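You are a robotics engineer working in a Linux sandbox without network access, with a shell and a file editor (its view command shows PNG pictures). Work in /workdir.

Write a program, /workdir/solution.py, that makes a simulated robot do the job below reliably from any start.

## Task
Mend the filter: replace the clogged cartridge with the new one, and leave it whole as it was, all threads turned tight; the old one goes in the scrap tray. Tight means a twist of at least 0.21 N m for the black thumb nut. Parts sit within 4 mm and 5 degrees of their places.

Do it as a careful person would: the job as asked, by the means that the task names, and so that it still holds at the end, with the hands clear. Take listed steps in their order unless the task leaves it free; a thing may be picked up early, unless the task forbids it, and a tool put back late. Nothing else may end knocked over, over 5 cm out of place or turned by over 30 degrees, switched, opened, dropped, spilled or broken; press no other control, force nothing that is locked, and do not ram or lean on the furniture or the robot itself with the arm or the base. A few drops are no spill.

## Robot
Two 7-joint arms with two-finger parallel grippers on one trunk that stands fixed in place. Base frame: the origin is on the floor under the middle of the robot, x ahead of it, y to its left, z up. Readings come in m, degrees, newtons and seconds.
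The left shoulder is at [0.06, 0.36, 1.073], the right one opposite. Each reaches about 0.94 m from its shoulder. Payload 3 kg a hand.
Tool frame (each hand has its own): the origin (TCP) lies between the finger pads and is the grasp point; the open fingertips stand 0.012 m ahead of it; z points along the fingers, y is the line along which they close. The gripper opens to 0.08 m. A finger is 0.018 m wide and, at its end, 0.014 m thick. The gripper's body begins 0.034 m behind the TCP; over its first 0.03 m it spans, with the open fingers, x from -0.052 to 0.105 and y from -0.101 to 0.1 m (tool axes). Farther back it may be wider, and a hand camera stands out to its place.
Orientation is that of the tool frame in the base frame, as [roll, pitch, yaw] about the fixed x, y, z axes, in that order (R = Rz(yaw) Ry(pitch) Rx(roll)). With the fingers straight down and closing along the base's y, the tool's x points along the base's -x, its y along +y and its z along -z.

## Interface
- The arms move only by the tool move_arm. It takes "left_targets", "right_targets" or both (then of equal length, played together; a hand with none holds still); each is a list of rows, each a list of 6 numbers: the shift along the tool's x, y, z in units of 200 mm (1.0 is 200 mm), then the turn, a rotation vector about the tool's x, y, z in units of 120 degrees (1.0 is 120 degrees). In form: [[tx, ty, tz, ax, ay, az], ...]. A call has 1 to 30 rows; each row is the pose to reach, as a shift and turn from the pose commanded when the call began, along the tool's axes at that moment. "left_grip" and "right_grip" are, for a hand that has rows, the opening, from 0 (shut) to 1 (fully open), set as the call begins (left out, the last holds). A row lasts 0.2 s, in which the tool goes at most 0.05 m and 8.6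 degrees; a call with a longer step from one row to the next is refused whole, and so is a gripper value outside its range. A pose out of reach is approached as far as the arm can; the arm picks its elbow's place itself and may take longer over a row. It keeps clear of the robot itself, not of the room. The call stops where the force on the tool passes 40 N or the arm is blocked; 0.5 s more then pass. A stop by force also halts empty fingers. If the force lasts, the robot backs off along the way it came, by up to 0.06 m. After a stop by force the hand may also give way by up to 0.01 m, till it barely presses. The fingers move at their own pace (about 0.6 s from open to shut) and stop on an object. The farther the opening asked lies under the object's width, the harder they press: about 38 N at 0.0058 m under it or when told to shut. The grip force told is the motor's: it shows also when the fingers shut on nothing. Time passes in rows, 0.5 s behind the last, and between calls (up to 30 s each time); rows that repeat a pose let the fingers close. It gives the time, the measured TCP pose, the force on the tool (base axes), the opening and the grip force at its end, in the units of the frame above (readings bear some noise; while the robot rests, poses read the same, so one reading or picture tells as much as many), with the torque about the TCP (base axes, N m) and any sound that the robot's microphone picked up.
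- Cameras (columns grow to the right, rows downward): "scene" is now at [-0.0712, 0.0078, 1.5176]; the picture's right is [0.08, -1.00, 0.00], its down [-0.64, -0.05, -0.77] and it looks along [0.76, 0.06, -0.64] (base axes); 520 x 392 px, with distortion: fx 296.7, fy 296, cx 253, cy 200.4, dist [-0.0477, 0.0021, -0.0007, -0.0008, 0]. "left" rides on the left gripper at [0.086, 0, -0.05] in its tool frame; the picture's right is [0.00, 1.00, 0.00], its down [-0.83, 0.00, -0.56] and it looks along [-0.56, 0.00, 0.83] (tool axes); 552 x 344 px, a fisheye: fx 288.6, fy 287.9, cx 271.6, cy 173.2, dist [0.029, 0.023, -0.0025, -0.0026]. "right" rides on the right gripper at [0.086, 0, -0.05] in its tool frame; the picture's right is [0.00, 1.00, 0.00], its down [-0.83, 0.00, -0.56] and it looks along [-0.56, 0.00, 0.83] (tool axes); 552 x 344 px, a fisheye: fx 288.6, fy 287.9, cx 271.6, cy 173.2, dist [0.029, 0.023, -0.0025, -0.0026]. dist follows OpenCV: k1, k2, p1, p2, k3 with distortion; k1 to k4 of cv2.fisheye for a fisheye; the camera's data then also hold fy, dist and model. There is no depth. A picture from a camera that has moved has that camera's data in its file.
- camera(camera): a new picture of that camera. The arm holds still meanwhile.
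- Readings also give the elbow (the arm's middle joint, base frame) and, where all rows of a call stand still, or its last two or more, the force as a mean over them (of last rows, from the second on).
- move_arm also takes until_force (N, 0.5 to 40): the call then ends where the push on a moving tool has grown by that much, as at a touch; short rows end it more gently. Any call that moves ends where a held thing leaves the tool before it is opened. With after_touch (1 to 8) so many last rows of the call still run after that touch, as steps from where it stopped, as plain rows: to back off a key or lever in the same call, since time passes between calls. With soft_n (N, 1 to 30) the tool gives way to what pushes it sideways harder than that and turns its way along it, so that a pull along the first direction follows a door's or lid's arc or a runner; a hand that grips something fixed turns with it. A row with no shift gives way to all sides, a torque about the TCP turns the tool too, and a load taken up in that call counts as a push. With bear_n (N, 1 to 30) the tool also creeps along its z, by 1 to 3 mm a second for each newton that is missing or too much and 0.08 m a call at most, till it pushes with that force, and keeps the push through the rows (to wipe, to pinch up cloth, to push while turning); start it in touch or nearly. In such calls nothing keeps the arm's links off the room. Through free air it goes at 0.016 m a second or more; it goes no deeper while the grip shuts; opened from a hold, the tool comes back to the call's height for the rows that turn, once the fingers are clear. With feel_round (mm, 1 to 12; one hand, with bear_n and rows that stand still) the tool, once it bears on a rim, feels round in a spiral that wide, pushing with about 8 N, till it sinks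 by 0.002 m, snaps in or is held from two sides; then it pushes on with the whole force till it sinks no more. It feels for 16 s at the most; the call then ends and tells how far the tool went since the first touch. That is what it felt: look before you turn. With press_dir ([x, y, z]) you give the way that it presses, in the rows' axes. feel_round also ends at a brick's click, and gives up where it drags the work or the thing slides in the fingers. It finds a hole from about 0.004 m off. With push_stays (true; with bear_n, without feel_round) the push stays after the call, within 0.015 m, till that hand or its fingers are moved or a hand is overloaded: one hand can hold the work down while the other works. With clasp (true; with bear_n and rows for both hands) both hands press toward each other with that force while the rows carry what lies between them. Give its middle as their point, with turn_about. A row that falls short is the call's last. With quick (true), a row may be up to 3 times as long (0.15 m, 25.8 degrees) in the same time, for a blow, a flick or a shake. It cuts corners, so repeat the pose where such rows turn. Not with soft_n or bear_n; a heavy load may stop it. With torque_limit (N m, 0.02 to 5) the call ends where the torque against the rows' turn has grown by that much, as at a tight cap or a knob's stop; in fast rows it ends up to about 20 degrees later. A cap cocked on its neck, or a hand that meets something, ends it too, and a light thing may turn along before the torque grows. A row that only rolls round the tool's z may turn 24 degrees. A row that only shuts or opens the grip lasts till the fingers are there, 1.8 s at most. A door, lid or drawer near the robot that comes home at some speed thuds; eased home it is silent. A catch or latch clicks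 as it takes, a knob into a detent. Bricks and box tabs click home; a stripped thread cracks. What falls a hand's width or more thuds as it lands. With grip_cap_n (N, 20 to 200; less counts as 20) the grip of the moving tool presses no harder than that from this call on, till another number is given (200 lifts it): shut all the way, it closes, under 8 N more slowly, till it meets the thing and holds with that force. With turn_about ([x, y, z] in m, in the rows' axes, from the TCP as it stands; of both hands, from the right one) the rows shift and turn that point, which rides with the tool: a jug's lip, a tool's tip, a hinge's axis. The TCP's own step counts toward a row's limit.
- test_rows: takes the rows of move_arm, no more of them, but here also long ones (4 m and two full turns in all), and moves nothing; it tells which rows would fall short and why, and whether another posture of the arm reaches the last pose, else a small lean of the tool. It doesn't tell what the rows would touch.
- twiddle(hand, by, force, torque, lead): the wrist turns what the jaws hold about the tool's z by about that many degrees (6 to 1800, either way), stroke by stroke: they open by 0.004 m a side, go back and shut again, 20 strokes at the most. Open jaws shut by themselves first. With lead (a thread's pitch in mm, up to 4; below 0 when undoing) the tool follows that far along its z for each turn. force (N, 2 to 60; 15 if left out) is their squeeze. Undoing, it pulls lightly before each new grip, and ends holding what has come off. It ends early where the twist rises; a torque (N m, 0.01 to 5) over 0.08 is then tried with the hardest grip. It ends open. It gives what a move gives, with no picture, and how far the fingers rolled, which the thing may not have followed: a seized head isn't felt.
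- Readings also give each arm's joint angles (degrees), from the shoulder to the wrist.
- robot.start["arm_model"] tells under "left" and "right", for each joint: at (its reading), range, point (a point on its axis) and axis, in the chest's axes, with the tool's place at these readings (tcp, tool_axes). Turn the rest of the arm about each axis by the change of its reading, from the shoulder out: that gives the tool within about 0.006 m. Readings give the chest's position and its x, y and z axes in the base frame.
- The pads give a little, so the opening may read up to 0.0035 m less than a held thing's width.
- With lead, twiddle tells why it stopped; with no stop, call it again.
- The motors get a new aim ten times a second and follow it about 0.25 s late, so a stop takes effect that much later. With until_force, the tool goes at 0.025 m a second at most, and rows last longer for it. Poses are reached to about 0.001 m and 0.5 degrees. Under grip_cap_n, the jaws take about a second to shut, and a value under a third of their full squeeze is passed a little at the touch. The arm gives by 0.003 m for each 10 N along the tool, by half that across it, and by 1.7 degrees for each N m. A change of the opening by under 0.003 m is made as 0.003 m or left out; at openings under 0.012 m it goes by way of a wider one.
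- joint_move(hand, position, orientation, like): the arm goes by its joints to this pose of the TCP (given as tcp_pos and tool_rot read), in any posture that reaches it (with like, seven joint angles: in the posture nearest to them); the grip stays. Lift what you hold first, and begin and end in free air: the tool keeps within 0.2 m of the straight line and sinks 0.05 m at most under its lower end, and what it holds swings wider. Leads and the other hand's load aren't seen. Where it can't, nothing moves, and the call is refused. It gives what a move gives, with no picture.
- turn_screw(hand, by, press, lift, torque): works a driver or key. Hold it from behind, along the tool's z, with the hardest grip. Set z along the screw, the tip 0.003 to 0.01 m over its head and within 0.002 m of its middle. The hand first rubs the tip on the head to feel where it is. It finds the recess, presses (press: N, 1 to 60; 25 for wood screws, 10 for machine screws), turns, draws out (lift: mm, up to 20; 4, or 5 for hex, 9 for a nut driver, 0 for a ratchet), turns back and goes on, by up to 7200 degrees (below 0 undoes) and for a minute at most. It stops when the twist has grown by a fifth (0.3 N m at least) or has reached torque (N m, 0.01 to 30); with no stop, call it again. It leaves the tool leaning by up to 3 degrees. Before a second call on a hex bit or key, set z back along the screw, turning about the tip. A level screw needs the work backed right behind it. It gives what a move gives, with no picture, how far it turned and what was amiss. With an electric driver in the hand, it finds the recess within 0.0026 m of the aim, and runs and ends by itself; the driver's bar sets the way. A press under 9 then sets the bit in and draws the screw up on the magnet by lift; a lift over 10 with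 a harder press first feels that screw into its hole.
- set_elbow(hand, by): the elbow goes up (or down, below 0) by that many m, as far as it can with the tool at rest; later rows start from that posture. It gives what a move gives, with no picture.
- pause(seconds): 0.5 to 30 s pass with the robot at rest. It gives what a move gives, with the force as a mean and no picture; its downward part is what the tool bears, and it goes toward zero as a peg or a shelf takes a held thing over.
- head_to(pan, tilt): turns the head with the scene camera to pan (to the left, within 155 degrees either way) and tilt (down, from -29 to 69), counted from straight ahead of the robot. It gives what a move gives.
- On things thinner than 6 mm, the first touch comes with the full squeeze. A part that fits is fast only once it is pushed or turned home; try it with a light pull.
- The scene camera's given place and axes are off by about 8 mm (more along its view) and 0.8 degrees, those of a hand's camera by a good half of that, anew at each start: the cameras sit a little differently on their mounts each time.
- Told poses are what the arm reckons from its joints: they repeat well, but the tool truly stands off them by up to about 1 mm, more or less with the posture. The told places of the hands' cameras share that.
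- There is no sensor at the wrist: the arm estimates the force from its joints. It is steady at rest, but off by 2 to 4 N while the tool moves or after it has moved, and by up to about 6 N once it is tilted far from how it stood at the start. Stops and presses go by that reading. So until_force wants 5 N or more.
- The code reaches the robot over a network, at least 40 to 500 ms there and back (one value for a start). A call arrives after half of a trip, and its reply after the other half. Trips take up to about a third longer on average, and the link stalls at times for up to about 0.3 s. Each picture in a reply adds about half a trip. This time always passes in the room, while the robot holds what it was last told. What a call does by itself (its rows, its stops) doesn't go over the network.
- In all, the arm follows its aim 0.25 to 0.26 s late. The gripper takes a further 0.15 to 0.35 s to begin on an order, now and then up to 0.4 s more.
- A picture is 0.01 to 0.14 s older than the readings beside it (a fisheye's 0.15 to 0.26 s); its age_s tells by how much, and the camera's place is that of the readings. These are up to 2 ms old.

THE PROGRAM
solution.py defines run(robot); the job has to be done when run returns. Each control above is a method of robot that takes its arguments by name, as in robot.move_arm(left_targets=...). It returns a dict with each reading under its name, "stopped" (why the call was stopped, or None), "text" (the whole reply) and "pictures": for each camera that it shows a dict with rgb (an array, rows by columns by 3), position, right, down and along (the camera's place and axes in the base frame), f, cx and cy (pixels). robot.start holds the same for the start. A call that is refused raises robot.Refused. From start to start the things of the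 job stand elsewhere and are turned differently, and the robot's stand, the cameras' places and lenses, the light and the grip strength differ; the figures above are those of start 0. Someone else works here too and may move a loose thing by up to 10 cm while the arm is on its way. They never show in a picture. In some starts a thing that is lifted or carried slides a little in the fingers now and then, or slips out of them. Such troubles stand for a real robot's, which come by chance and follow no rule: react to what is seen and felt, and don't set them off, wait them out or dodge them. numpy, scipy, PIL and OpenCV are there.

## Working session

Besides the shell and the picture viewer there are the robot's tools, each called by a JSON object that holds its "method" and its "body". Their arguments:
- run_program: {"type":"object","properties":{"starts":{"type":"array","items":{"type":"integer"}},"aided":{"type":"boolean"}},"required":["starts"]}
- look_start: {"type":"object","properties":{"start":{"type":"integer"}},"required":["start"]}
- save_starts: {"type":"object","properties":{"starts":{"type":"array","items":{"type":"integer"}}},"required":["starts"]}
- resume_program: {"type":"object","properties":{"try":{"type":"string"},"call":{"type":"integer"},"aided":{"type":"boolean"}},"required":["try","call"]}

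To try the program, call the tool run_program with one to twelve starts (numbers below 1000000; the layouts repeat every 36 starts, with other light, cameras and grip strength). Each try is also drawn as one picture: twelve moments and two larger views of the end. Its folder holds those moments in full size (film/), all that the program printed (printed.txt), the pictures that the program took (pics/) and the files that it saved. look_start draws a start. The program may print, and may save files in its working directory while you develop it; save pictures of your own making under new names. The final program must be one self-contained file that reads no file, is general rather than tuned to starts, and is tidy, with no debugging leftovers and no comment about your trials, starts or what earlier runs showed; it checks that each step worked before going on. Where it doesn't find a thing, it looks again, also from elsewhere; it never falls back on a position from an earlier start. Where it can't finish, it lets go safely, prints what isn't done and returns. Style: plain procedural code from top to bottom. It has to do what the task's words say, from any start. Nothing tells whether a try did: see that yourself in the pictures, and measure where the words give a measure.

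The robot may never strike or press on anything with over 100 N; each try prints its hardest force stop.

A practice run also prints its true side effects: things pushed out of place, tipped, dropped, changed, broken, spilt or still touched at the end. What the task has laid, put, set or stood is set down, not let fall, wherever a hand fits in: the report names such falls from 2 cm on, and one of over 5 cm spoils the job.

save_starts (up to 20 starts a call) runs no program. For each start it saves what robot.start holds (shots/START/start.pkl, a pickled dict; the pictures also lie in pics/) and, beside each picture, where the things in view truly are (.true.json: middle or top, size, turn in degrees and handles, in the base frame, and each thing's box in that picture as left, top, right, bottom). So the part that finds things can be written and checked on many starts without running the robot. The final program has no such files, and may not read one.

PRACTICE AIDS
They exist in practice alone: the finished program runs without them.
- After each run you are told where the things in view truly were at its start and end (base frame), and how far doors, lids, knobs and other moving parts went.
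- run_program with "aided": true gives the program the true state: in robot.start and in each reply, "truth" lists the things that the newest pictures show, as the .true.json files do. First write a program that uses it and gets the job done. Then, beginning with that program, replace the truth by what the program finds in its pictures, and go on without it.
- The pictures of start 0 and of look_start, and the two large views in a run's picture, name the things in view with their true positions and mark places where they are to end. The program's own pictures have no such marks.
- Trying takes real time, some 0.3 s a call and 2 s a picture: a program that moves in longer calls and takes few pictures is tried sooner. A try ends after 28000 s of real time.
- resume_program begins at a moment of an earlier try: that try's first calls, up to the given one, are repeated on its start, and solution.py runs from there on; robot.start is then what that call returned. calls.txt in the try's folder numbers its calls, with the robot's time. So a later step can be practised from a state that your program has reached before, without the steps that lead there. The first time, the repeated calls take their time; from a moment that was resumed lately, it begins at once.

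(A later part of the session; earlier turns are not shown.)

```bash
cd /workdir && wc -l dev/main.py && sed -n 1,330p dev/main.py
```

```text
974 dev/main.py
"""Mends the water filter: strips the rod, bins the clogged cartridge and builds the filter up with the new one.

Parts are carried with the fingers leaning forward, which puts the hand's camera straight over their bore.
Only the thumb nut is turned with the fingers straight down. A part's place is the middle of its top face.
"""
import cv2
import numpy as np
from scipy.ndimage import binary_dilation, binary_opening, distance_transform_edt
from scipy.optimize import least_squares
from scipy.spatial.transform import Rotation

TABLE = 0.85
ROD_TIP = TABLE + 0.149
THREAD_START = TABLE + 0.142
PITCH = 1.25
TIGHT = 0.4
LEAN = 57.0
OUTWARD = 27.0
LEAFLET_SLOPE = 0.5
BOTTLE_FOOT = 0.129
CELL = 0.004
UP = np.array([0.0, 0.0, 1.0])
AROUND = np.array([[np.cos(a), np.sin(a), 0.0] for a in np.radians(np.arange(0, 360, 4))])
FLIP = np.diag([-1.0, 1.0, -1.0])
SIDE = {"left": -1, "right": 1}
OTHER = {"left": "right", "right": "left"}

# band: how far the top's colour reaches down the side; seat: the bottom's height over the table on the rod;
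# sunk and short: how far the grasp point lies under the top and before the axis; lean: the fingers' angle from
# the vertical; side: the side of the filter on which the part is laid by (1 is right).
FIELDS = ("tint", "radius", "height", "band", "seat", "sunk", "short", "lean", "side")
THINGS = {name: dict(zip(FIELDS, row)) for name, row in {
    "clogged cartridge": ("white", 0.0205, 0.052, 0.004, 0.024, 0.011, 0.0, LEAN, -1),
    "new cartridge": ("white", 0.0205, 0.052, 0.052, 0.024, 0.011, 0.0, LEAN, 1),
    "carbon block": ("white", 0.0205, 0.04, 0.004, 0.076, 0.012, 0.0, LEAN, -1),
    "sealing disc": ("blue", 0.0205, 0.012, 0.012, 0.116, -0.005, 0.002, 50.0, -1),
    "housing": ("blue", 0.0285, 0.11, 0.004, 0.024, 0.017, 0.003, LEAN, 1),
    "thumb nut": ("black", 0.016, 0.018, 0.018, 0.134, 0.0, 0.002, 50.0, 1),
    "base": ("white", 0.0654, 0.0175, 0.0),
    "tray": ("orange", 0.068, 0.026, 0.026),
}.items()}

# The hand's shape in the right tool's frame. Boxes (x, y, z from and to): palm, box under the palm, camera, flange,
# and the joint behind the wrist, which stands out sideways while the hand leans.
BOXES = [np.mgrid[x0:x1:4j, y0:y1:10j, z0:z1:4j].reshape(3, -1).T for x0, x1, y0, y1, z0, z1 in (
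    (-0.032, 0.032, -0.102, 0.102, -0.105, -0.036), (-0.052, -0.032, -0.03, 0.03, -0.091, -0.046),
    (0.032, 0.111, -0.02, 0.02, -0.089, -0.055), (0.0, 0.06, -0.06, 0.06, -0.15, -0.12),
    (-0.12, 0.07, 0.03, 0.15, -0.27, -0.16))]
WRIST = np.vstack([0.052 * AROUND[::6] - z * UP for z in np.linspace(0.12, 0.29, 8)])
UPRIGHT_JOINTS = [-8, -23, -2, 136, -1, 66, -10]
LEANING_JOINTS = [-9, -29, -1, 154, -88, 22, -78]

state = {}


class Stuck(Exception):
    """The job cannot go on."""


class Slipped(Exception):
    """The carried part has left the fingers."""


def direction(degrees):
    return np.array([np.cos(np.radians(degrees)), np.sin(np.radians(degrees)), 0.0])


def level(point, z):
    return np.array([point[0], point[1], z])


def apart(a, b):
    return np.linalg.norm((np.asarray(a) - b)[..., :2], axis=-1)


# ---------------------------------------------------------------- pictures

def mounted(picture, mount):
    """The picture with its camera's place corrected by a shift and a turn in the camera's own axes."""
    axes = np.array([picture["right"], picture["down"], picture["along"]]).T
    return dict(picture, eye=picture["position"] + axes @ mount[:3],
                axes=axes @ Rotation.from_rotvec(mount[3:]).as_matrix())


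def developed(picture, camera):
    """The picture freed of its colour cast, with the camera's best known place."""
    rgb = picture["rgb"].astype(np.float32)
    high, low = rgb.max(2), rgb.min(2)
    greys = rgb[(low > 0.7 * high) & (low > 60) & (high < 250)]
    cast = np.median(greys / greys.mean(1, keepdims=True), axis=0) if len(greys) > 500 else np.ones(3)
    return dict(mounted(picture, state["mount"][camera]), image=(rgb / cast).astype(np.float32), camera=camera)


def project(view, points):
    x, y, z = np.moveaxis((points - view["eye"]) @ view["axes"], -1, 0)
    k = view["dist"]
    if view["model"] == "fisheye":
        r = np.hypot(x, y) + 1e-9
        t = np.arctan2(r, z)
        scale = t * (1 + k[0] * t**2 + k[1] * t**4 + k[2] * t**6 + k[3] * t**8) / r
        u, v = x * scale, y * scale
    else:
        x, y = x / np.maximum(z, 1e-3), y / np.maximum(z, 1e-3)
        r2 = np.minimum(x * x + y * y, 4)
        scale = 1 + k[0] * r2 + k[1] * r2**2 + k[4] * r2**3
        u = x * scale + 2 * k[2] * x * y + k[3] * (r2 + 2 * x * x)
        v = y * scale + 2 * k[3] * x * y + k[2] * (r2 + 2 * y * y)
    return np.stack([view["cx"] + view["f"] * u, view["cy"] + view["fy"] * v], -1)


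def sample(view, points):
    pixels = np.clip(project(view, points), -10, 5000).astype(np.float32)
    return cv2.remap(view["image"], pixels, None, cv2.INTER_LINEAR, borderValue=(np.nan,) * 3)


def tinted(colours, tint):
    r, g, b = np.moveaxis(colours, -1, 0)
    high, low = colours.max(-1), colours.min(-1)
    if tint == "blue":
        return (b > 1.6 * r) & (b > 1.3 * g) & (b > 45)
    if tint == "white":
        return (low > 0.72 * high) & (low > 55)
    if tint == "black":
        return (high < 75) & (high - low < 20)
    hue = (g - b) / np.maximum(r - b, 1)
    if tint == "orange":
        return (hue > 0.36) & (hue < 0.58) & (b < 0.45 * r) & (r > 60)
    return (hue > -0.03) & (hue < 0.48) & (g < 0.75 * r) & (r > 50)


def grid(centre, z, half, cell):
    steps = cell * np.arange(-round(half / cell), round(half / cell) + 1)
    x, y = np.meshgrid(centre[0] + steps, centre[1] + steps, indexing="ij")
    return np.stack([x, y, np.full_like(x, z)], -1)


def ring(values, inner, outer, cell):
    """The mean of the values over a ring round each cell."""
    count = int(outer / cell) + 1
    distance = cell * np.hypot(*np.mgrid[-count:count + 1, -count:count + 1])
    kernel = ((distance >= inner) & (distance <= outer)).astype(np.float32)
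    return cv2.filter2D(np.nan_to_num(values.astype(np.float32)), -1, kernel / kernel.sum())


def peak(score, points):
    index = np.unravel_index(score.argmax(), score.shape)
    return points[index], score[index]


def trace(view, name, top, radius, span):
    """The points of a round thing's outline that lie within the span of where it is expected."""
    thing = THINGS[name]
    rim = top + radius * AROUND
    rim[((view["eye"] - rim) * AROUND).sum(1) > 0, 2] -= thing["band"]
    step = 0.5 * np.linalg.norm(top - view["eye"]) / view["f"]
    offsets = step * np.arange(-int(span / step) - 8, int(span / step) + 9)
    colours = sample(view, rim[:, None] + offsets[:, None] * AROUND[:, None])
    own = tinted(colours, thing["tint"])
    change = np.nan_to_num(np.linalg.norm(colours[:, 7:-3] - colours[:, 3:-7], axis=2))
    change *= own[:, :-10] * np.where(own[:, 10:], 0.4, 1.0)
    index = np.clip(change.argmax(1), 1, change.shape[1] - 2)
    before, at, after = (change[np.arange(len(rim)), index + k] for k in (-1, 0, 1))
    good = (np.minimum(before, after) > 0.6 * at) & (np.maximum(before, after) <= at) & (at > 8)
    shift = offsets[index + 5] + 0.5 * step * (before - after) / np.minimum(before - 2 * at + after, -1e-6)
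    return (rim + shift[:, None] * AROUND)[good]


def misfit(circle, points, radius):
    return np.append(apart(points, np.append(circle[:2], 0)) - circle[2], 0.3 * (circle[2] - radius))


def fit(view, name, top, span=0.006):
    """The thing's place and apparent radius by its outline, or (None, None) if the outline doesn't bear them out."""
    pixel = np.linalg.norm(top - view["eye"]) / view["f"]
    radius = THINGS[name]["radius"] / pixel
    circle = np.append(top[:2] / pixel, radius)
    for width in (span, span / 2, 0.001):
        points = trace(view, name, level(circle * pixel, top[2]), circle[2] * pixel, width) / pixel
        if len(points) < 12:
            return None, None
        for scale in (2.0, 0.5):
            circle = least_squares(misfit, circle, loss="cauchy", f_scale=scale, args=(points, radius)).x
    borne = np.sum(np.abs(misfit(circle, points, radius)) < 1) / len(AROUND)
    if borne < 0.25 or abs(circle[2] - radius) > 1.5 + 0.06 * radius:
        return None, None
    return level(circle * pixel, top[2]), circle[2] * pixel


def likeness(view, name, points, cell):
    """How much the picture looks like the thing's top at each of the points."""
    radius = THINGS[name]["radius"]
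    colours = sample(view, points)
    own, wood = tinted(colours, THINGS[name]["tint"]), tinted(colours, "wood")
    if name == "tray":
        return ring(own, 0.02, 0.048, cell) * (1 - ring(own, 0.07, 0.09, cell))
    if name == "base":
        return ring(own | tinted(colours, "blue"), 0.04, 0.06, cell) * ring(wood, 0.072, 0.09, cell)
    inside = ring(own, 0.008, radius - 0.002, cell)
    if name == "housing":
        return inside * (1 - ring(own, radius + 0.003, radius + 0.01, cell))
    score = inside * ring(wood | tinted(colours, "orange"), radius + 0.003, radius + 0.011, cell)
    if THINGS[name]["tint"] == "white":
        bore = ring(colours[..., 1], 0, 0.003, cell) / (ring(colours[..., 1], 0.008, 0.016, cell) + 1)
        score *= np.clip(3 * (1 - bore), 0, 1)
    return score


def spot(view, name, span):
    """Where the thing stands on the table within the span round its last place, or None."""
    near, thing, cell = state["place"][name], THINGS[name], 0.002
    points = grid(near, TABLE + thing["height"], span + 0.09, cell)
    score = likeness(view, name, points, cell) * (apart(points, near) < span)
    score *= (inland(points) > 0) & (room(points) > 0)
    if name == "tray":
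        top, value = peak(score, points)
        if value < 0.55:
            return None
        blob = tinted(sample(view, points), "orange") & (apart(points, top) < 0.08)
        return level(np.array(cv2.minAreaRect(1000 * points[blob][:, :2].astype(np.float32))[0]) / 1000, top[2])
    for other in state["place"].keys() - {name, "tray"} - set(state["stack"]):
        score *= apart(points, place(other)) > THINGS[other]["radius"] + 0.01
    for _ in range(3):
        top, value = peak(score, points)
        seen = fit(view, name, top, 0.008)[0] if value > 0.3 else None
        if seen is not None:
            return seen
        score *= apart(points, top) > thing["radius"]
    return None


# ---------------------------------------------------------------- the table and what stands on it

def place(name):
    if name not in state["stack"]:
        return state["place"][name]
    return level(state["place"]["base"], TABLE + THINGS[name]["seat"] + THINGS[name]["height"])


def inland(points):
    """How far the points lie within the table's front and left edges."""
    depth, side = points @ direction(state["facing"]), points @ direction(state["facing"] + 90)
    return np.minimum(depth - state["front"], state["end"] - side)


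def room(points):
    """How far the points lie from the tall things: the upright ones, and the white leaflet, which leans back."""
    feet = points - LEAFLET_SLOPE * np.clip(points[..., 2:] - TABLE, 0, 0.2) * direction(state["facing"])
    gaps = []
    for where, distances in zip((points, feet), state["room"]):
        cells = np.round((where - state["corner"])[..., :2] / CELL).astype(int).clip(0, len(distances) - 1)
        gaps.append(distances[cells[..., 0], cells[..., 1]])
    return np.minimum(*gaps)


def edge(distances, bare):
    """The distance that best parts bare table from what lies beyond, and how well it does."""
    order = np.argsort(distances)
    surplus = np.cumsum(bare[order] - 0.55)
    return distances[order[surplus.argmax()]], (2 * surplus.max() - surplus[-1]) / len(order)


def chart(views):
    """Finds the table's edges, and maps as tall whatever hides its top in all views and is no known thing.

    The table shows through the water bottle, so its round foot is filled in.
    """
    base = place("base")
    points = grid(base, TABLE, 0.6, CELL)
    colours = [sample(view, points) for view in views]
    votes = sum(ring(tinted(seen, "wood") | tinted(seen, "orange"), 0, 0.006, CELL) > 0.8 for seen in colours)
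    counts = sum(np.isfinite(seen[..., 0]) for seen in colours)
    share = votes / np.maximum(counts, 1)
    fronts = []
    for facing in range(-70, 71):
        out, side = (base - points) @ direction(facing), (points - base) @ direction(facing + 90)
        strip = (out > 0.08) & (out < 0.28) & (np.abs(side) < 0.22)
        distance, sharpness = edge(out[strip], share[strip])
        fronts.append((sharpness - distance, facing, base @ direction(facing) - distance))
    _, state["facing"], state["front"] = max(fronts)
    depth, side = points @ direction(state["facing"]) - state["front"], points @ direction(state["facing"] + 90)
    strip = (depth > 0.1) & (depth < 0.26) & ((points - base) @ direction(state["facing"] + 90) > 0.1)
    state["end"] = edge(side[strip], share[strip])[0]
    tall = (share < 0.15) & (inland(points) > 0.025)
    for name in state["place"]:
        tall &= apart(points, place(name)) > THINGS[name]["radius"] + 0.015
    bulk = binary_dilation(binary_opening(tall, np.ones((17, 17))), iterations=5)
    tall = bulk & binary_opening(tall, np.ones((9, 9)))
    white = sum(tinted(seen, "white") for seen in colours) / np.maximum(counts, 1)
    white = ring(white * tall, 0, 0.07, CELL) > 0.4 * ring(tall, 0, 0.07, CELL)
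    outside, inside = (ring(share, low, low + 0.012, CELL) for low in (BOTTLE_FOOT, BOTTLE_FOOT - 0.012))
    bottle, contrast = peak((outside - inside) * (ring(tall & ~white, 0, BOTTLE_FOOT, CELL) > 0.4), points)
    if contrast > 0.15:
        outline = apart(points, bottle) < BOTTLE_FOOT + 0.007
        tall, white = tall | outline, white & ~outline
    state["corner"] = points[0, 0]
    state["dbg"] = bottle, contrast
    state["room"] = [CELL * (distance_transform_edt(~(tall & kind)) - distance_transform_edt(tall & kind))
                     for kind in (~white, white)]


def post_gap(points, top, radius):
    """The least gap between the points and an upright round thing. Heights are better known, so they count double."""
    return np.maximum(apart(points, top) - radius, 2 * (points[:, 2] - top[2])).min()


def clearance(points, skip=()):
    """The least gap between the points and anything on the table but the skipped things."""
    base, facing = place("base"), state["facing"]
    posts = [(place(name), THINGS[name]["radius"]) for name in state["place"].keys() - skip - {"base"}]
    posts.append((level(base, TABLE + 0.024), THINGS["base"]["radius"]))
    posts += [(level(base + 0.056 * direction(facing) + side * direction(facing + 90), TABLE + 0.082), 0.012)
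              for side in (0, 0.025, 0.05, 0.075)]
    if "rod" not in skip:
        posts.append((level(base, ROD_TIP), 0.005))
    return min(room(points).min(), *(post_gap(points, top, radius) for top, radius in posts))


def attitude(angles):
    """The tool's axes for a heading, a lean and a roll."""
    return Rotation.from_euler("ZYX", angles + [180, 0, 0], degrees=True).as_matrix() @ FLIP


def upright(angles):
    return angles[1] < 25


def hand_points(hand, point, angles, opening):
    fingers = [[x, side * (opening / 2 + y), z] for side in (-1, 1) for x in (-0.009, 0.009)
               for y, z in ((0, 0.012), (0.014, 0.012), (0, -0.01), (0.02, -0.012), (0.032, -0.034))]
    shape = np.vstack([fingers, WRIST, *(BOXES[:-1] if upright(angles) else BOXES)])
```

```bash
cd /workdir && sed -n 330,660p dev/main.py
```

```text
    shape = np.vstack([fingers, WRIST, *(BOXES[:-1] if upright(angles) else BOXES)])
    return point + shape * [1, SIDE[hand], 1] @ attitude(angles).T


def part_points(name, top):
    rim = top + THINGS[name]["radius"] * np.vstack([AROUND[::6], np.zeros(3), 0.5 * AROUND[::12]])
    return np.vstack([rim, rim - THINGS[name]["height"] * UP])


def opening_for(name):
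    return min(0.08, 2 * THINGS[name]["radius"] + 0.022)


def grasp_point(name, top, angles):
    return top - THINGS[name]["sunk"] * UP - THINGS[name]["short"] * direction(angles[0])


def bearing(hand, point):
    x, y = (point - state["shoulder"][hand])[:2]
    return np.degrees(np.arctan2(y, x))


def leaning(hand, point, turn=OUTWARD, lean=LEAN):
    """A leaning stance at a point, turned outward from the shoulder's line so that the wrist stays bent."""
    return np.array([bearing(hand, point) - SIDE[hand] * turn, lean, 0])


def nearer_hand(point):
    return min(SIDE, key=lambda hand: apart(point, state["shoulder"][hand]))


def approach(hand, name, top, from_above=False):
    """The stance in which the hand best holds a part at this place, its clearance, and its points."""
    skip = {name} | ({"rod", *state["stack"]} if apart(top, place("base")) < 0.01 else set())
    skip |= {"tray"} if apart(top, place("tray")) < 0.04 else set()
    if from_above:
        turns = np.arange(-52, 37, 3)
        tilt = 12 if apart(top, state["shoulder"][hand]) > 0.76 else 0
        stances = [np.append(heading, tilt * direction(bearing(hand, top) - heading)[:2] * [1, -1])
                   for heading in SIDE[hand] * (3 * turns - 110)]
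    else:
        turns = np.arange(-12, 43, 6)
        stances = [leaning(hand, top, OUTWARD + turn, THINGS[name]["lean"]) for turn in turns]
    hands = [hand_points(hand, grasp_point(name, top, angles), angles, opening_for(name)) for angles in stances]
    gaps = np.array([clearance(points, skip) for points in hands])
    best = np.argmax(np.minimum(gaps, 0.025) - 4e-6 * turns**2)
    return stances[best], gaps[best], hands[best]


def parking_place(hand, name, from_above, refused):
    """A free place near the filter, away from the edges and from where the hands are still to go."""
    thing, base = THINGS[name], place("base")
    errands = [(side, "new cartridge", level(base, TABLE + 0.076)) for side in SIDE]
    errands.append(("left", "clogged cartridge", place("tray") + 0.03 * UP))
    if "new cartridge" not in (name, *state["stack"]):
        errands.append((state["hand"]["new cartridge"], "new cartridge", place("new cartridge")))
    reserved = np.vstack([approach(*errand)[2] for errand in errands])
    spots = grid(base, TABLE + thing["height"], 0.45, 0.015).reshape(-1, 3)
    reach = apart(spots, state["shoulder"][hand])
    free = (inland(spots) > thing["radius"] + 0.022) & (room(spots) > thing["radius"] + 0.02)
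    free &= (reach > 0.5) & (reach < (0.74 if from_above else 0.82))
    free &= (spots - base) @ direction(state["facing"]) < 0.08
    for top in refused:
        free &= apart(spots, top) > 0.05
    spots = spots[free]
    crossing = np.maximum(0, 0.04 + thing["side"] * (spots - base) @ direction(state["facing"] + 90))
    costs = apart(spots, base) + 3 * np.maximum(0, 0.075 - inland(spots)) + 2 * crossing
    chosen, least = None, np.inf
    for cost, top in zip(np.sort(costs), spots[np.argsort(costs)]):
        room_left = clearance(part_points(name, top), {name}) - 0.005
        gap = min(room_left, post_gap(reserved, top, thing["radius"]))
        if room_left > 0.005 and cost + 15 * max(0, 0.022 - gap) < least:
            room_left = min(approach(hand, name, top, mode)[1] for mode in {False, from_above})
            cost += 15 * max(0, 0.022 - min(gap, room_left))
            if room_left > 0.005 and cost < least:
                chosen, least = top, cost
    if chosen is None:
        raise Stuck(f"there is no free place for the {name}")
    return chosen


# ---------------------------------------------------------------- moving

def act(control, **arguments):
    """Calls a control of the robot, keeps its readings and notices when the carried part is gone."""
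    reading = state["reading"] = getattr(state["robot"], control)(**arguments)
    if state["held"]:
        hand, name, _ = state["held"]
        if reading[hand + "_finger_gap"] < 2 * THINGS[name]["radius"] - 0.006 or "left the" in str(reading["stopped"]):
            raise Slipped
    return reading["stopped"]


def look(hand):
    act("pause", seconds=0.5)
    return developed(state["robot"].camera(camera=hand)["pictures"][hand], hand)


def tcp(hand):
    return np.array(state["reading"][hand + "_tcp_pos"])


def tool_axes(hand):
    return Rotation.from_euler("xyz", state["reading"][hand + "_tool_rot"], degrees=True).as_matrix()


def stance(hand):
    """The hand's heading, lean and roll. Upright, the heading counts on past a half turn, as the wrist does."""
    angles = Rotation.from_matrix(tool_axes(hand) @ FLIP).as_euler("ZYX", degrees=True) - [180, 0, 0]
    about = SIDE[hand] * (-150 - state["reading"][hand + "_joint angles"][6]) if upright(angles) else 0
    return angles + [360 * round((about - angles[0]) / 360), 0, 0]


def move(hand, goal, angles=None, step=0.045, **options):
    """Moves the tool in a straight line, easing in and out. Tells why it was stopped, if it was."""
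    start, axes, first = tcp(hand), tool_axes(hand), stance(hand)
    turn = np.zeros(3) if angles is None else angles - first
    count = 1 + int(1.5 * max(np.linalg.norm(goal - start) / step, np.linalg.norm(turn) / 8))
    if count > 28:
        return (move(hand, (start + goal) / 2, first + turn / 2, step, **options)
                or move(hand, goal, first + turn, step, **options))
    rows = []
    for time in np.arange(1, count + 1) / count:
        share = time * time * (3 - 2 * time)
        twist = Rotation.from_matrix(axes.T @ attitude(first + share * turn)).as_rotvec(degrees=True)
        rows.append([*((goal - start) @ axes * share / 0.2).tolist(), *(twist / 120).tolist()])
    return act("move_arm", **{hand + "_targets": rows}, **options)


def settle(hand, goal, angles):
    """Corrects the tool's pose unless it is close already or bears on something. Tells whether it is near."""
    for _ in range(2):
        close = np.linalg.norm(tcp(hand) - goal) < 0.0006 and np.abs(stance(hand) - angles).max() < 0.45
        if not close and np.linalg.norm(state["reading"][hand + "_contact_force"]) < 8:
            move(hand, goal, angles, 0.02)
    return np.linalg.norm(tcp(hand) - goal) < 0.004 and np.abs(stance(hand) - angles).max() < 2


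def set_jaws(hand, opening):
    act("move_arm", **{hand + "_targets": [[0.0] * 6], hand + "_grip": opening / 0.08})


def rise(hand, z, step=0.03):
    if tcp(hand)[2] < z - 0.002:
        move(hand, level(tcp(hand), z), None, step)


def held_top():
    hand, _, offset = state["held"]
    return tcp(hand) + tool_axes(hand) @ offset


def route_gaps(hand, route):
    """The clearances of the hand and its load along a list of (point, angles). A load off the table counts as near."""
    gaps = []
    carried = state["held"] if state["held"] and state["held"][0] == hand else None
    for (start, first), (goal, last) in zip(route, route[1:]):
        count = 2 + int(max(np.linalg.norm(goal - start) / 0.012, np.linalg.norm(last - first) / 6))
        for share in np.linspace(0, 1, count):
            point, angles = start + share * (goal - start), first + share * (last - first)
            points = hand_points(hand, point, angles, state["reading"][hand + "_finger_gap"])
            if carried:
                points = np.vstack([points, part_points(carried[1], point + attitude(angles) @ carried[2])])
                gaps.append(min(clearance(points, {carried[1]}), max(0.012, inland(point) - 0.02)))
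            else:
                gaps.append(clearance(points))
    return np.array(gaps)


def go(hand, goal, angles):
    """Goes straight to a point, or else over the low things and round the tall ones. Tells whether it got there."""
    start, end = (tcp(hand), stance(hand)), (goal, angles)
    low = max(start[0][2], goal[2])
    routes = [[start, end]]
    if route_gaps(hand, routes[0]).min() < 0.025:
        for z in np.arange(low, max(low, TABLE + 0.28) + 0.001, 0.03):
            over = [(level(point, z), pose) for point, pose in (start, end)]
            for back in (0, 0.05, 0.11):
                detour = [(point - back * direction(state["facing"]), pose) for point, pose in over if back]
                routes.append([start, over[0], *detour, over[1], end])
    route = min(routes, key=lambda route: np.sum(0.01 + np.exp(-route_gaps(hand, route) / 0.005)))
    gaps = route_gaps(hand, route)
    if gaps.min() < min(0, gaps[0] - 0.003):
        return False
    for point, pose in route[1:]:
        if np.linalg.norm(point - tcp(hand)) > 0.002 or np.abs(pose - stance(hand)).max() > 1:
            if move(hand, point, pose) and move(hand, point, pose, until_force=12):
                return False
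    return np.linalg.norm(goal - tcp(hand)) < 0.01


def home(hand, from_above):
    """The hand's point and stance at rest, before the table."""
    point = level(state["shoulder"][hand], TABLE + 0.26) + [0.42 if from_above else 0.46, -0.08 * SIDE[hand], 0]
    return point, np.array([-180 * SIDE[hand], 0, 0] if from_above else [-36 * SIDE[hand], LEAN, 0])


def take_posture(hand, from_above):
    point, angles = home(hand, from_above)
    joints = UPRIGHT_JOINTS if from_above else LEANING_JOINTS
    if np.abs(np.subtract(state["reading"][hand + "_joint angles"], joints)).max() > 4:
        orientation = Rotation.from_matrix(attitude(angles)).as_euler("xyz", degrees=True)
        act("joint_move", hand=hand, position=point.tolist(), orientation=orientation.tolist(), like=joints)


def rest(hand, from_above=False):
    """Brings the hand home and the arm into its standard posture, from which it drifts as it works."""
    if not go(hand, *home(hand, upright(stance(hand)))):
        raise Stuck(f"the {hand} hand has no way back")
    take_posture(hand, from_above)


def travel(hand, goal, angles):
    """Goes to a point in free air, with the other hand out of the way. Tells whether it got there."""
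    other = OTHER[hand]
    if apart(tcp(other), home(other, False)[0]) > 0.05:
        rest(other, upright(stance(other)))
    if upright(angles) != upright(stance(hand)):
        rest(hand, upright(angles))
    return go(hand, goal, angles)


# ---------------------------------------------------------------- finding things

def search(name, span=0.45):
    """Looks for a loose thing from several places along the table's front. Tells whether it was found."""
    along, ahead = direction(state["facing"] + 90), direction(state["facing"])
    for shift, height in ((0, 0.22), (0.12, 0.26), (-0.12, 0.26), (0.3, 0.26), (-0.3, 0.26)):
        side = np.clip(state["place"][name] @ along + shift, place("base") @ along - 0.36, state["end"])
        point = level(side * along + (state["front"] - 0.01) * ahead, TABLE + height)
        hand = nearer_hand(point)
        if state["held"] and state["held"][0] == hand or not travel(hand, point, leaning(hand, point)):
            continue
        found = spot(look(hand), name, span)
        if found is not None:
            state["place"][name] = found
            return True
    return False


def find(name, hand, span):
    """Updates a thing's place by a look from where the hand is, or else by a search."""
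    seen = spot(look(hand), name, span)
    if seen is not None:
        state["place"][name] = seen
    elif not search(name):
        raise Stuck(f"the {name} is not to be seen standing on the table")


def calibrate(hand):
    """Works out how the hand's camera sits from several views of the filter, and gives those views."""
    views, sightings = [], []
    for back, height, turn in ((0.09, 0.24, 32), (0.03, 0.21, 60), (0, 0.25, 32), (0.03, 0.21, 10)):
        angles = leaning(hand, place("base"), turn)
        if not travel(hand, level(place("base") - back * direction(angles[0]), TABLE + height), angles):
            continue
        view = look(hand)
        views.append(view)
        base = fit(view, "base", place("base"), 0.008)[0] if sightings else spot(view, "base", 0.15)
        lid = None if base is None else fit(view, "housing", level(base, place("housing")[2]))[0]
        if lid is not None:
            sightings += [(view, (top - view["eye"]) @ view["axes"], top[2]) for top in (base, lid)]
            state["place"]["base"] = base

    def misses(values):
        errors = [values[:3] / 2.5, values[3:6] / 5]
        for view, ray, z in sightings:
            camera = mounted(view, values[:6] / 1000)
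            ray = camera["axes"] @ ray
            point = camera["eye"] + ray * (z - camera["eye"][2]) / ray[2]
            errors.append((1000 * (point - place("base"))[:2] - values[6:]) / 0.3)
        return np.concatenate(errors)

    values = least_squares(misses, np.zeros(8), loss="soft_l1", f_scale=2).x
    if len(sightings) < 6 or np.abs(misses(values)).max() > 8:
        return []
    state["mount"][hand] = values[:6] / 1000
    state["place"]["base"] = place("base") + np.append(values[6:], 0) / 1000
    return views


def spot_filter(views):
    """Where a blue lid stands over a bright foot in the views taken together, or None."""
    feet, lids = (grid((0.7, 0), TABLE + z, 0.6, CELL) for z in (THINGS["base"]["height"], 0.134))
    score = 0
    for view in views:
        blue = tinted(sample(view, lids), "blue")
        lid = ring(blue, 0.016, 0.026, CELL) * (1 - ring(blue, 0.036, 0.046, CELL))
        score = score + likeness(view, "base", feet, CELL) * cv2.dilate(lid, np.ones((5, 5)))
    base, value = peak(score, feet)
    return base if value > 0.6 else None


def survey():
    """Draws both hands back, then finds the filter, the table, the tray and the new cartridge."""
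    views = [developed(state["robot"].start["pictures"][camera], camera) for camera in ("scene", "left", "right")]
    for hand in SIDE:
        point, angles = home(hand, True)
        move(hand, tcp(hand) - max(0, tcp(hand)[0] - point[0]) * direction(0))
        move(hand, point, angles)
        views.append(look(hand))
    base = spot_filter(views)
    for turn in (35, -25):
        if base is None:
            for hand in SIDE:
                point, angles = home(hand, True)
                move(hand, point + 0.08 * UP, angles + [SIDE[hand] * turn, 0, 0])
                views.append(look(hand))
                move(hand, point, angles)
            base = spot_filter(views)
    if base is None:
        raise Stuck("the filter is not to be seen")
    state["place"] = dict.fromkeys(["base", "tray", *state["stack"]], base)
    views = views[1:]
    chart(views)
    for hand in sorted(SIDE, key=lambda hand: hand == nearer_hand(base)):
        views += calibrate(hand) or (search("base") and calibrate(hand)) or []
        if not state["mount"][hand].any():
            raise Stuck(f"the {hand} hand's camera does not make out the filter")
    views = [mounted(view, state["mount"][view["camera"]]) for view in views]
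    chart(views)
    for name in ("tray", "new cartridge"):
        state["place"][name] = place("base")
        sightings = [top for top in (spot(view, name, 0.55) for view in views[2:]) if top is not None]
        if len(sightings) > 1:
            state["place"][name] = min(sightings, key=lambda top: apart(sightings, top).sum())
        elif not search(name, 0.6):
            raise Stuck(f"the {name} is not to be seen")
    chart(views)
```

```bash
cd /workdir && sed -n 660,1000p dev/main.py
```

```text
# ---------------------------------------------------------------- handling parts

def let_go(hand, name):
    """Opens the fingers and lifts them clear of the part, and of the rod if it is near."""
    state["held"] = None
    set_jaws(hand, opening_for(name))
    rise(hand, max(tcp(hand)[2] + 0.045, ROD_TIP + 0.03 if apart(tcp(hand), place("base")) < 0.06 else 0))


def take(name, hand, wanted_gap):
    """Grips a part where it stands, from above if a leaning hand has too little room. Tells whether it holds it."""
    on_rod = name in state["stack"]
    top = place(name)
    angles, gap, _ = approach(hand, name, top)
    if gap < wanted_gap and not on_rod:
        angles, gap, _ = max((approach(hand, name, top, mode) for mode in (False, True)), key=lambda way: way[1])
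    rest(hand, upright(angles))
    set_jaws(hand, opening_for(name))
    hover = level(grasp_point(name, top, angles), (ROD_TIP if on_rod else top[2]) + 0.035)
    if gap > 0:
        travel(hand, hover, angles)
    find("base" if on_rod else name, hand, 0.03)
    if apart(place(name), top) > 0.01 or np.linalg.norm(tcp(hand) - hover) > 0.01:
        return False
    top = place(name)
    goal = grasp_point(name, top, angles)
    move(hand, level(goal, hover[2]), angles)
    if not move(hand, goal, angles, until_force=14) and settle(hand, goal, angles):
        view = look(hand)
        seen, state["radius"] = fit(view, name, top, 0.003)
        if on_rod and name != "housing":
            seen = fit(view, "base", place("base"), 0.003)[0]
        if seen is not None and apart(seen, top) < 0.003:
            set_jaws(hand, 0)
            if abs(state["reading"][hand + "_finger_gap"] - 2 * THINGS[name]["radius"]) < 0.004:
                state["held"] = hand, name, (top - tcp(hand)) @ tool_axes(hand)
                return True
    let_go(hand, name)
    return False


def lift():
    """Lifts the held part off the table, or off the rod."""
    hand, name, _ = state["held"]
    floor = ROD_TIP if name in state["stack"] else TABLE
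    rise(hand, tcp(hand)[2] + floor + 0.015 + THINGS[name]["height"] - held_top()[2], 0.012)
    if held_top()[2] - THINGS[name]["height"] < floor + 0.004:
        raise Stuck(f"the {name} does not come free")
    if name in state["stack"]:
        state["stack"].remove(name)


def set_down(top):
    """Stands the held part at a place. Tells whether it came to rest there and was let go."""
    hand, name, offset = state["held"]
    angles = approach(hand, name, top, upright(stance(hand)))[0]
    goal = top - attitude(angles) @ offset
    if not travel(hand, goal + 0.03 * UP, angles):
        return False
    for _ in range(3):
        if not move(hand, goal - 0.0015 * UP, angles, until_force=9) or tcp(hand)[2] < goal[2] + 0.001:
            break
    if tcp(hand)[2] > goal[2] + 0.009:
        rise(hand, goal[2] + 0.05)
        return False
    state["place"][name] = level(held_top(), top[2])
    let_go(hand, name)
    return True


def park():
    hand, name, _ = state["held"]
    refused = []
    for _ in range(4):
        refused.append(parking_place(hand, name, upright(stance(hand)), refused))
        if set_down(refused[-1]):
            return True
    raise Stuck(f"the {name} cannot be set down")


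def discard():
    """Stands the held cartridge in the tray, and looks whether it is in there."""
    hand, name, _ = state["held"]
    for _ in range(3):
        angles = approach(hand, name, place("tray") + 0.03 * UP)[0]
        travel(hand, level(place("tray") - 0.085 * direction(angles[0]), TABLE + 0.14), angles)
        tray = spot(look(hand), "tray", 0.15)
        if tray is not None:
            state["place"]["tray"] = tray
        if tray is not None and set_down(level(tray, TABLE + 0.004 + THINGS[name]["height"])):
            return in_tray(name, hand)
    park()
    search("tray")
    return False


def in_tray(name, hand):
    angles = stance(hand)
    travel(hand, level(place(name) - 0.06 * direction(angles[0]), TABLE + 0.18), angles)
    find("tray", hand, 0.15)
    find(name, hand, 0.15)
    return apart(place(name), place("tray")) < 0.035


def aim_at_rod(angles):
    """Brings the held part's bore just over the rod, going by one picture that shows both."""
    hand, name, _ = state["held"]
    thing = THINGS[name]
    z = ROD_TIP + 0.012 + thing["height"]
    for back in np.array([0, 0.03, 0.06]) + (0.095 if name == "housing" else 0.045):
        top = level(place("base") - back * direction(angles[0]), z)
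        if not travel(hand, top - attitude(angles) @ state["held"][2], angles):
            continue
        view = look(hand)
        top, radius = fit(view, name, held_top(), 0.005)
        if top is not None:
            top = view["eye"] + (top - view["eye"]) * state["radius"] / radius
            state["held"] = hand, name, (top - tcp(hand)) @ tool_axes(hand)
        hidden = project(view, held_top() + (thing["radius"] + 0.001) * AROUND)
        cv2.fillPoly(view["image"], [hidden.round().astype(np.int32)], (np.nan,) * 3)
        base = fit(view, "base", place("base"))[0]
        if base is None:
            base = spot(view, "base", 0.15)
        if base is not None:
            moved, state["place"]["base"] = apart(base, place("base")), base
            if moved < 0.01:
                goal = level(base, z) - attitude(angles) @ state["held"][2]
                move(hand, goal, angles, 0.02)
                move(hand, goal - 0.007 * UP, angles)
                return settle(hand, goal - 0.007 * UP, angles)
    return False


def thread_on():
    """Lowers the held part over the rod, feeling for it where it catches. Tells whether it sits at its place."""
    hand, name, _ = state["held"]
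    thing = THINGS[name]
    seat = (THREAD_START if name == "thumb nut" else TABLE + thing["seat"]) + thing["height"]
    angles = approach(hand, name, level(place("base"), seat))[0]
    if aim_at_rod(angles):
        goal = level(place("base"), seat - 0.0015) - attitude(angles) @ state["held"][2]
        for attempt in range(6):
            move(hand, goal, angles, until_force=7 if attempt == 0 else 10)
            if held_top()[2] < seat + 0.002 + 0.0006 * attempt:
                released = held_top()
                state["stack"].append(name)
                let_go(hand, name)
                find("base", hand, 0.03)
                if apart(place("base"), released) < 0.005:
                    return True
                state["stack"].remove(name)
                state["place"][name] = level(released, TABLE + thing["height"])
                return False
            if attempt % 2 == 1:
                act("move_arm", **{hand + "_targets": [[0.0] * 6] * 3}, bear_n=7, feel_round=4,
                    press_dir=(-UP @ tool_axes(hand)).tolist())
                goal = level(tcp(hand), goal[2])
        rise(hand, tcp(hand)[2] + ROD_TIP + 0.015 + thing["height"] - held_top()[2], 0.012)
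    park()
    search("base")
    return False


def recover():
    """Frees the hand after a slip and finds out where the part has gone."""
    hand, name, _ = state["held"]
    top = held_top()
    print(f"The {name} slipped out of the fingers.")
    let_go(hand, name)
    over_rod = apart(top, place("base")) < 0.008
    if name in state["stack"]:
        state["stack"].remove(name)
    state["place"][name] = level(top, TABLE + THINGS[name]["height"])
    if (over_rod and top[2] - THINGS[name]["height"] < ROD_TIP - 0.004) or not search(name):
        if not over_rod:
            raise Stuck(f"the {name} is not to be seen standing on the table")
        state["stack"].append(name)


def carry(name, deliver):
    """Takes a part and delivers it, beginning anew when it has been moved, has slipped or does not go in."""
    wanted_gap = 0.015
    for _ in range(8):
        loose = name not in state["stack"]
        if loose and apart(place(name), state["shoulder"][state["hand"][name]]) > 0.88:
            state["hand"][name] = nearer_hand(place(name))
        hand = state["hand"][name]
        try:
            if take(name, hand, wanted_gap):
                if deliver is thread_on and not loose:
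                    let_go(hand, name)
                    return
                lift()
                if upright(stance(hand)) and deliver is not park:
                    park()
                    wanted_gap = 0.004
                elif deliver():
                    return
        except Slipped:
            recover()
    raise Stuck(f"the {name} could not be brought to its place")


# ---------------------------------------------------------------- the thumb nut

def reach_nut(hand, top):
    """Brings the upright, open hand round the nut. Two views from opposite sides give the rod's axis."""
    for _ in range(5):
        rest(hand, True)
        set_jaws(hand, opening_for("thumb nut"))
        seen = []
        for heading in (-200, -20):
            there = travel(hand, level(place("base"), ROD_TIP + 0.045), np.array([SIDE[hand] * heading, 0, 0]))
            seen.append(spot(look(hand), "base", 0.03) if there else None)
        if seen[0] is None or seen[1] is None:
            search("base")
            continue
        state["place"]["base"] = np.mean(seen, axis=0)
        if apart(*seen) < 0.006:
            goal, angles = level(place("base"), top - 0.003), np.array([SIDE[hand] * -90, 0, 0])
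            move(hand, level(goal, tcp(hand)[2]), angles)
            if not move(hand, goal, angles, until_force=12) and settle(hand, goal, angles):
                base = fit(look(hand), "base", place("base"), 0.004)[0]
                if base is not None and apart(base, goal) < 0.003:
                    return
            rise(hand, ROD_TIP + 0.045)
    raise Stuck("the hand does not get round the thumb nut")


def unscrew(hand):
    name = "thumb nut"
    reach_nut(hand, place(name)[2])
    for _ in range(8):
        stopped = act("twiddle", hand=hand, by=-900, force=25, torque=0.7, lead=-PITCH)
        if "come off" in str(stopped):
            break
    else:
        raise Stuck("the thumb nut does not come off")
    set_jaws(hand, 0)
    state["held"] = hand, name, 0.003 * UP @ tool_axes(hand)
    try:
        lift()
        park()
    except Slipped:
        recover()
        if name in state["stack"]:
            unscrew(hand)


def tighten(hand):
    """Screws the nut down till the twist stops it twice running. Tells whether it went all the way down."""
    lowest = place("thumb nut")[2] - 0.004
    reach_nut(hand, THREAD_START + THINGS["thumb nut"]["height"])
    stops = 0
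    for _ in range(10):
        rise(hand, lowest)
        stopped = act("twiddle", hand=hand, by=60 if stops else 720, force=20, torque=TIGHT, lead=PITCH)
        stops = stops + 1 if "torque" in str(stopped) else 0
        if stops == 2:
            break
    down = tcp(hand)[2] < lowest + 0.0035
    let_go(hand, "thumb nut")
    return stops == 2 and down


def give_up():
    """Stands a part that is still held on the table, if that can be done."""
    try:
        if state["held"]:
            park()
    except (Stuck, Slipped, state["robot"].Refused):
        if state["held"]:
            hand, name, _ = state["held"]
            state["held"] = None
            move(hand, level(tcp(hand), TABLE + 0.015), until_force=8)
            let_go(hand, name)


def run(robot):
    state.clear()
    state.update(robot=robot, reading=robot.start, held=None,
                 mount={camera: np.zeros(6) for camera in ("scene", "left", "right")},
                 shoulder={hand: np.add(robot.start["arm_model"][hand]["point"][0], robot.start["chest position"])
                           for hand in SIDE},
                 stack=["clogged cartridge", "carbon block", "sealing disc", "housing", "thumb nut"])
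    try:
        survey()
        turner = nearer_hand(place("base"))
        state["hand"] = {"thumb nut": turner, "housing": "right", "new cartridge": "right",
                         "sealing disc": "left", "carbon block": "left", "clogged cartridge": "left"}
        unscrew(turner)
        carry("housing", park)
        carry("sealing disc", park)
        carry("carbon block", park)
        carry("clogged cartridge", discard)
        carry("new cartridge", thread_on)
        carry("carbon block", thread_on)
        carry("sealing disc", thread_on)
        for attempt in range(2):
            if attempt:
                unscrew(turner)
                carry("housing", park)
            carry("housing", thread_on)
            carry("thumb nut", thread_on)
            if tighten(turner):
                break
        else:
            raise Stuck("the thumb nut does not turn down tight on the housing")
        print("The filter is mended.")
    except (Stuck, robot.Refused) as reason:
        print(f"The filter is not mended: {reason}. On the rod: {', '.join(state['stack']) or 'nothing'}.")
        give_up()
    for hand in SIDE:
        go(hand, *home(hand, upright(stance(hand))))
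```

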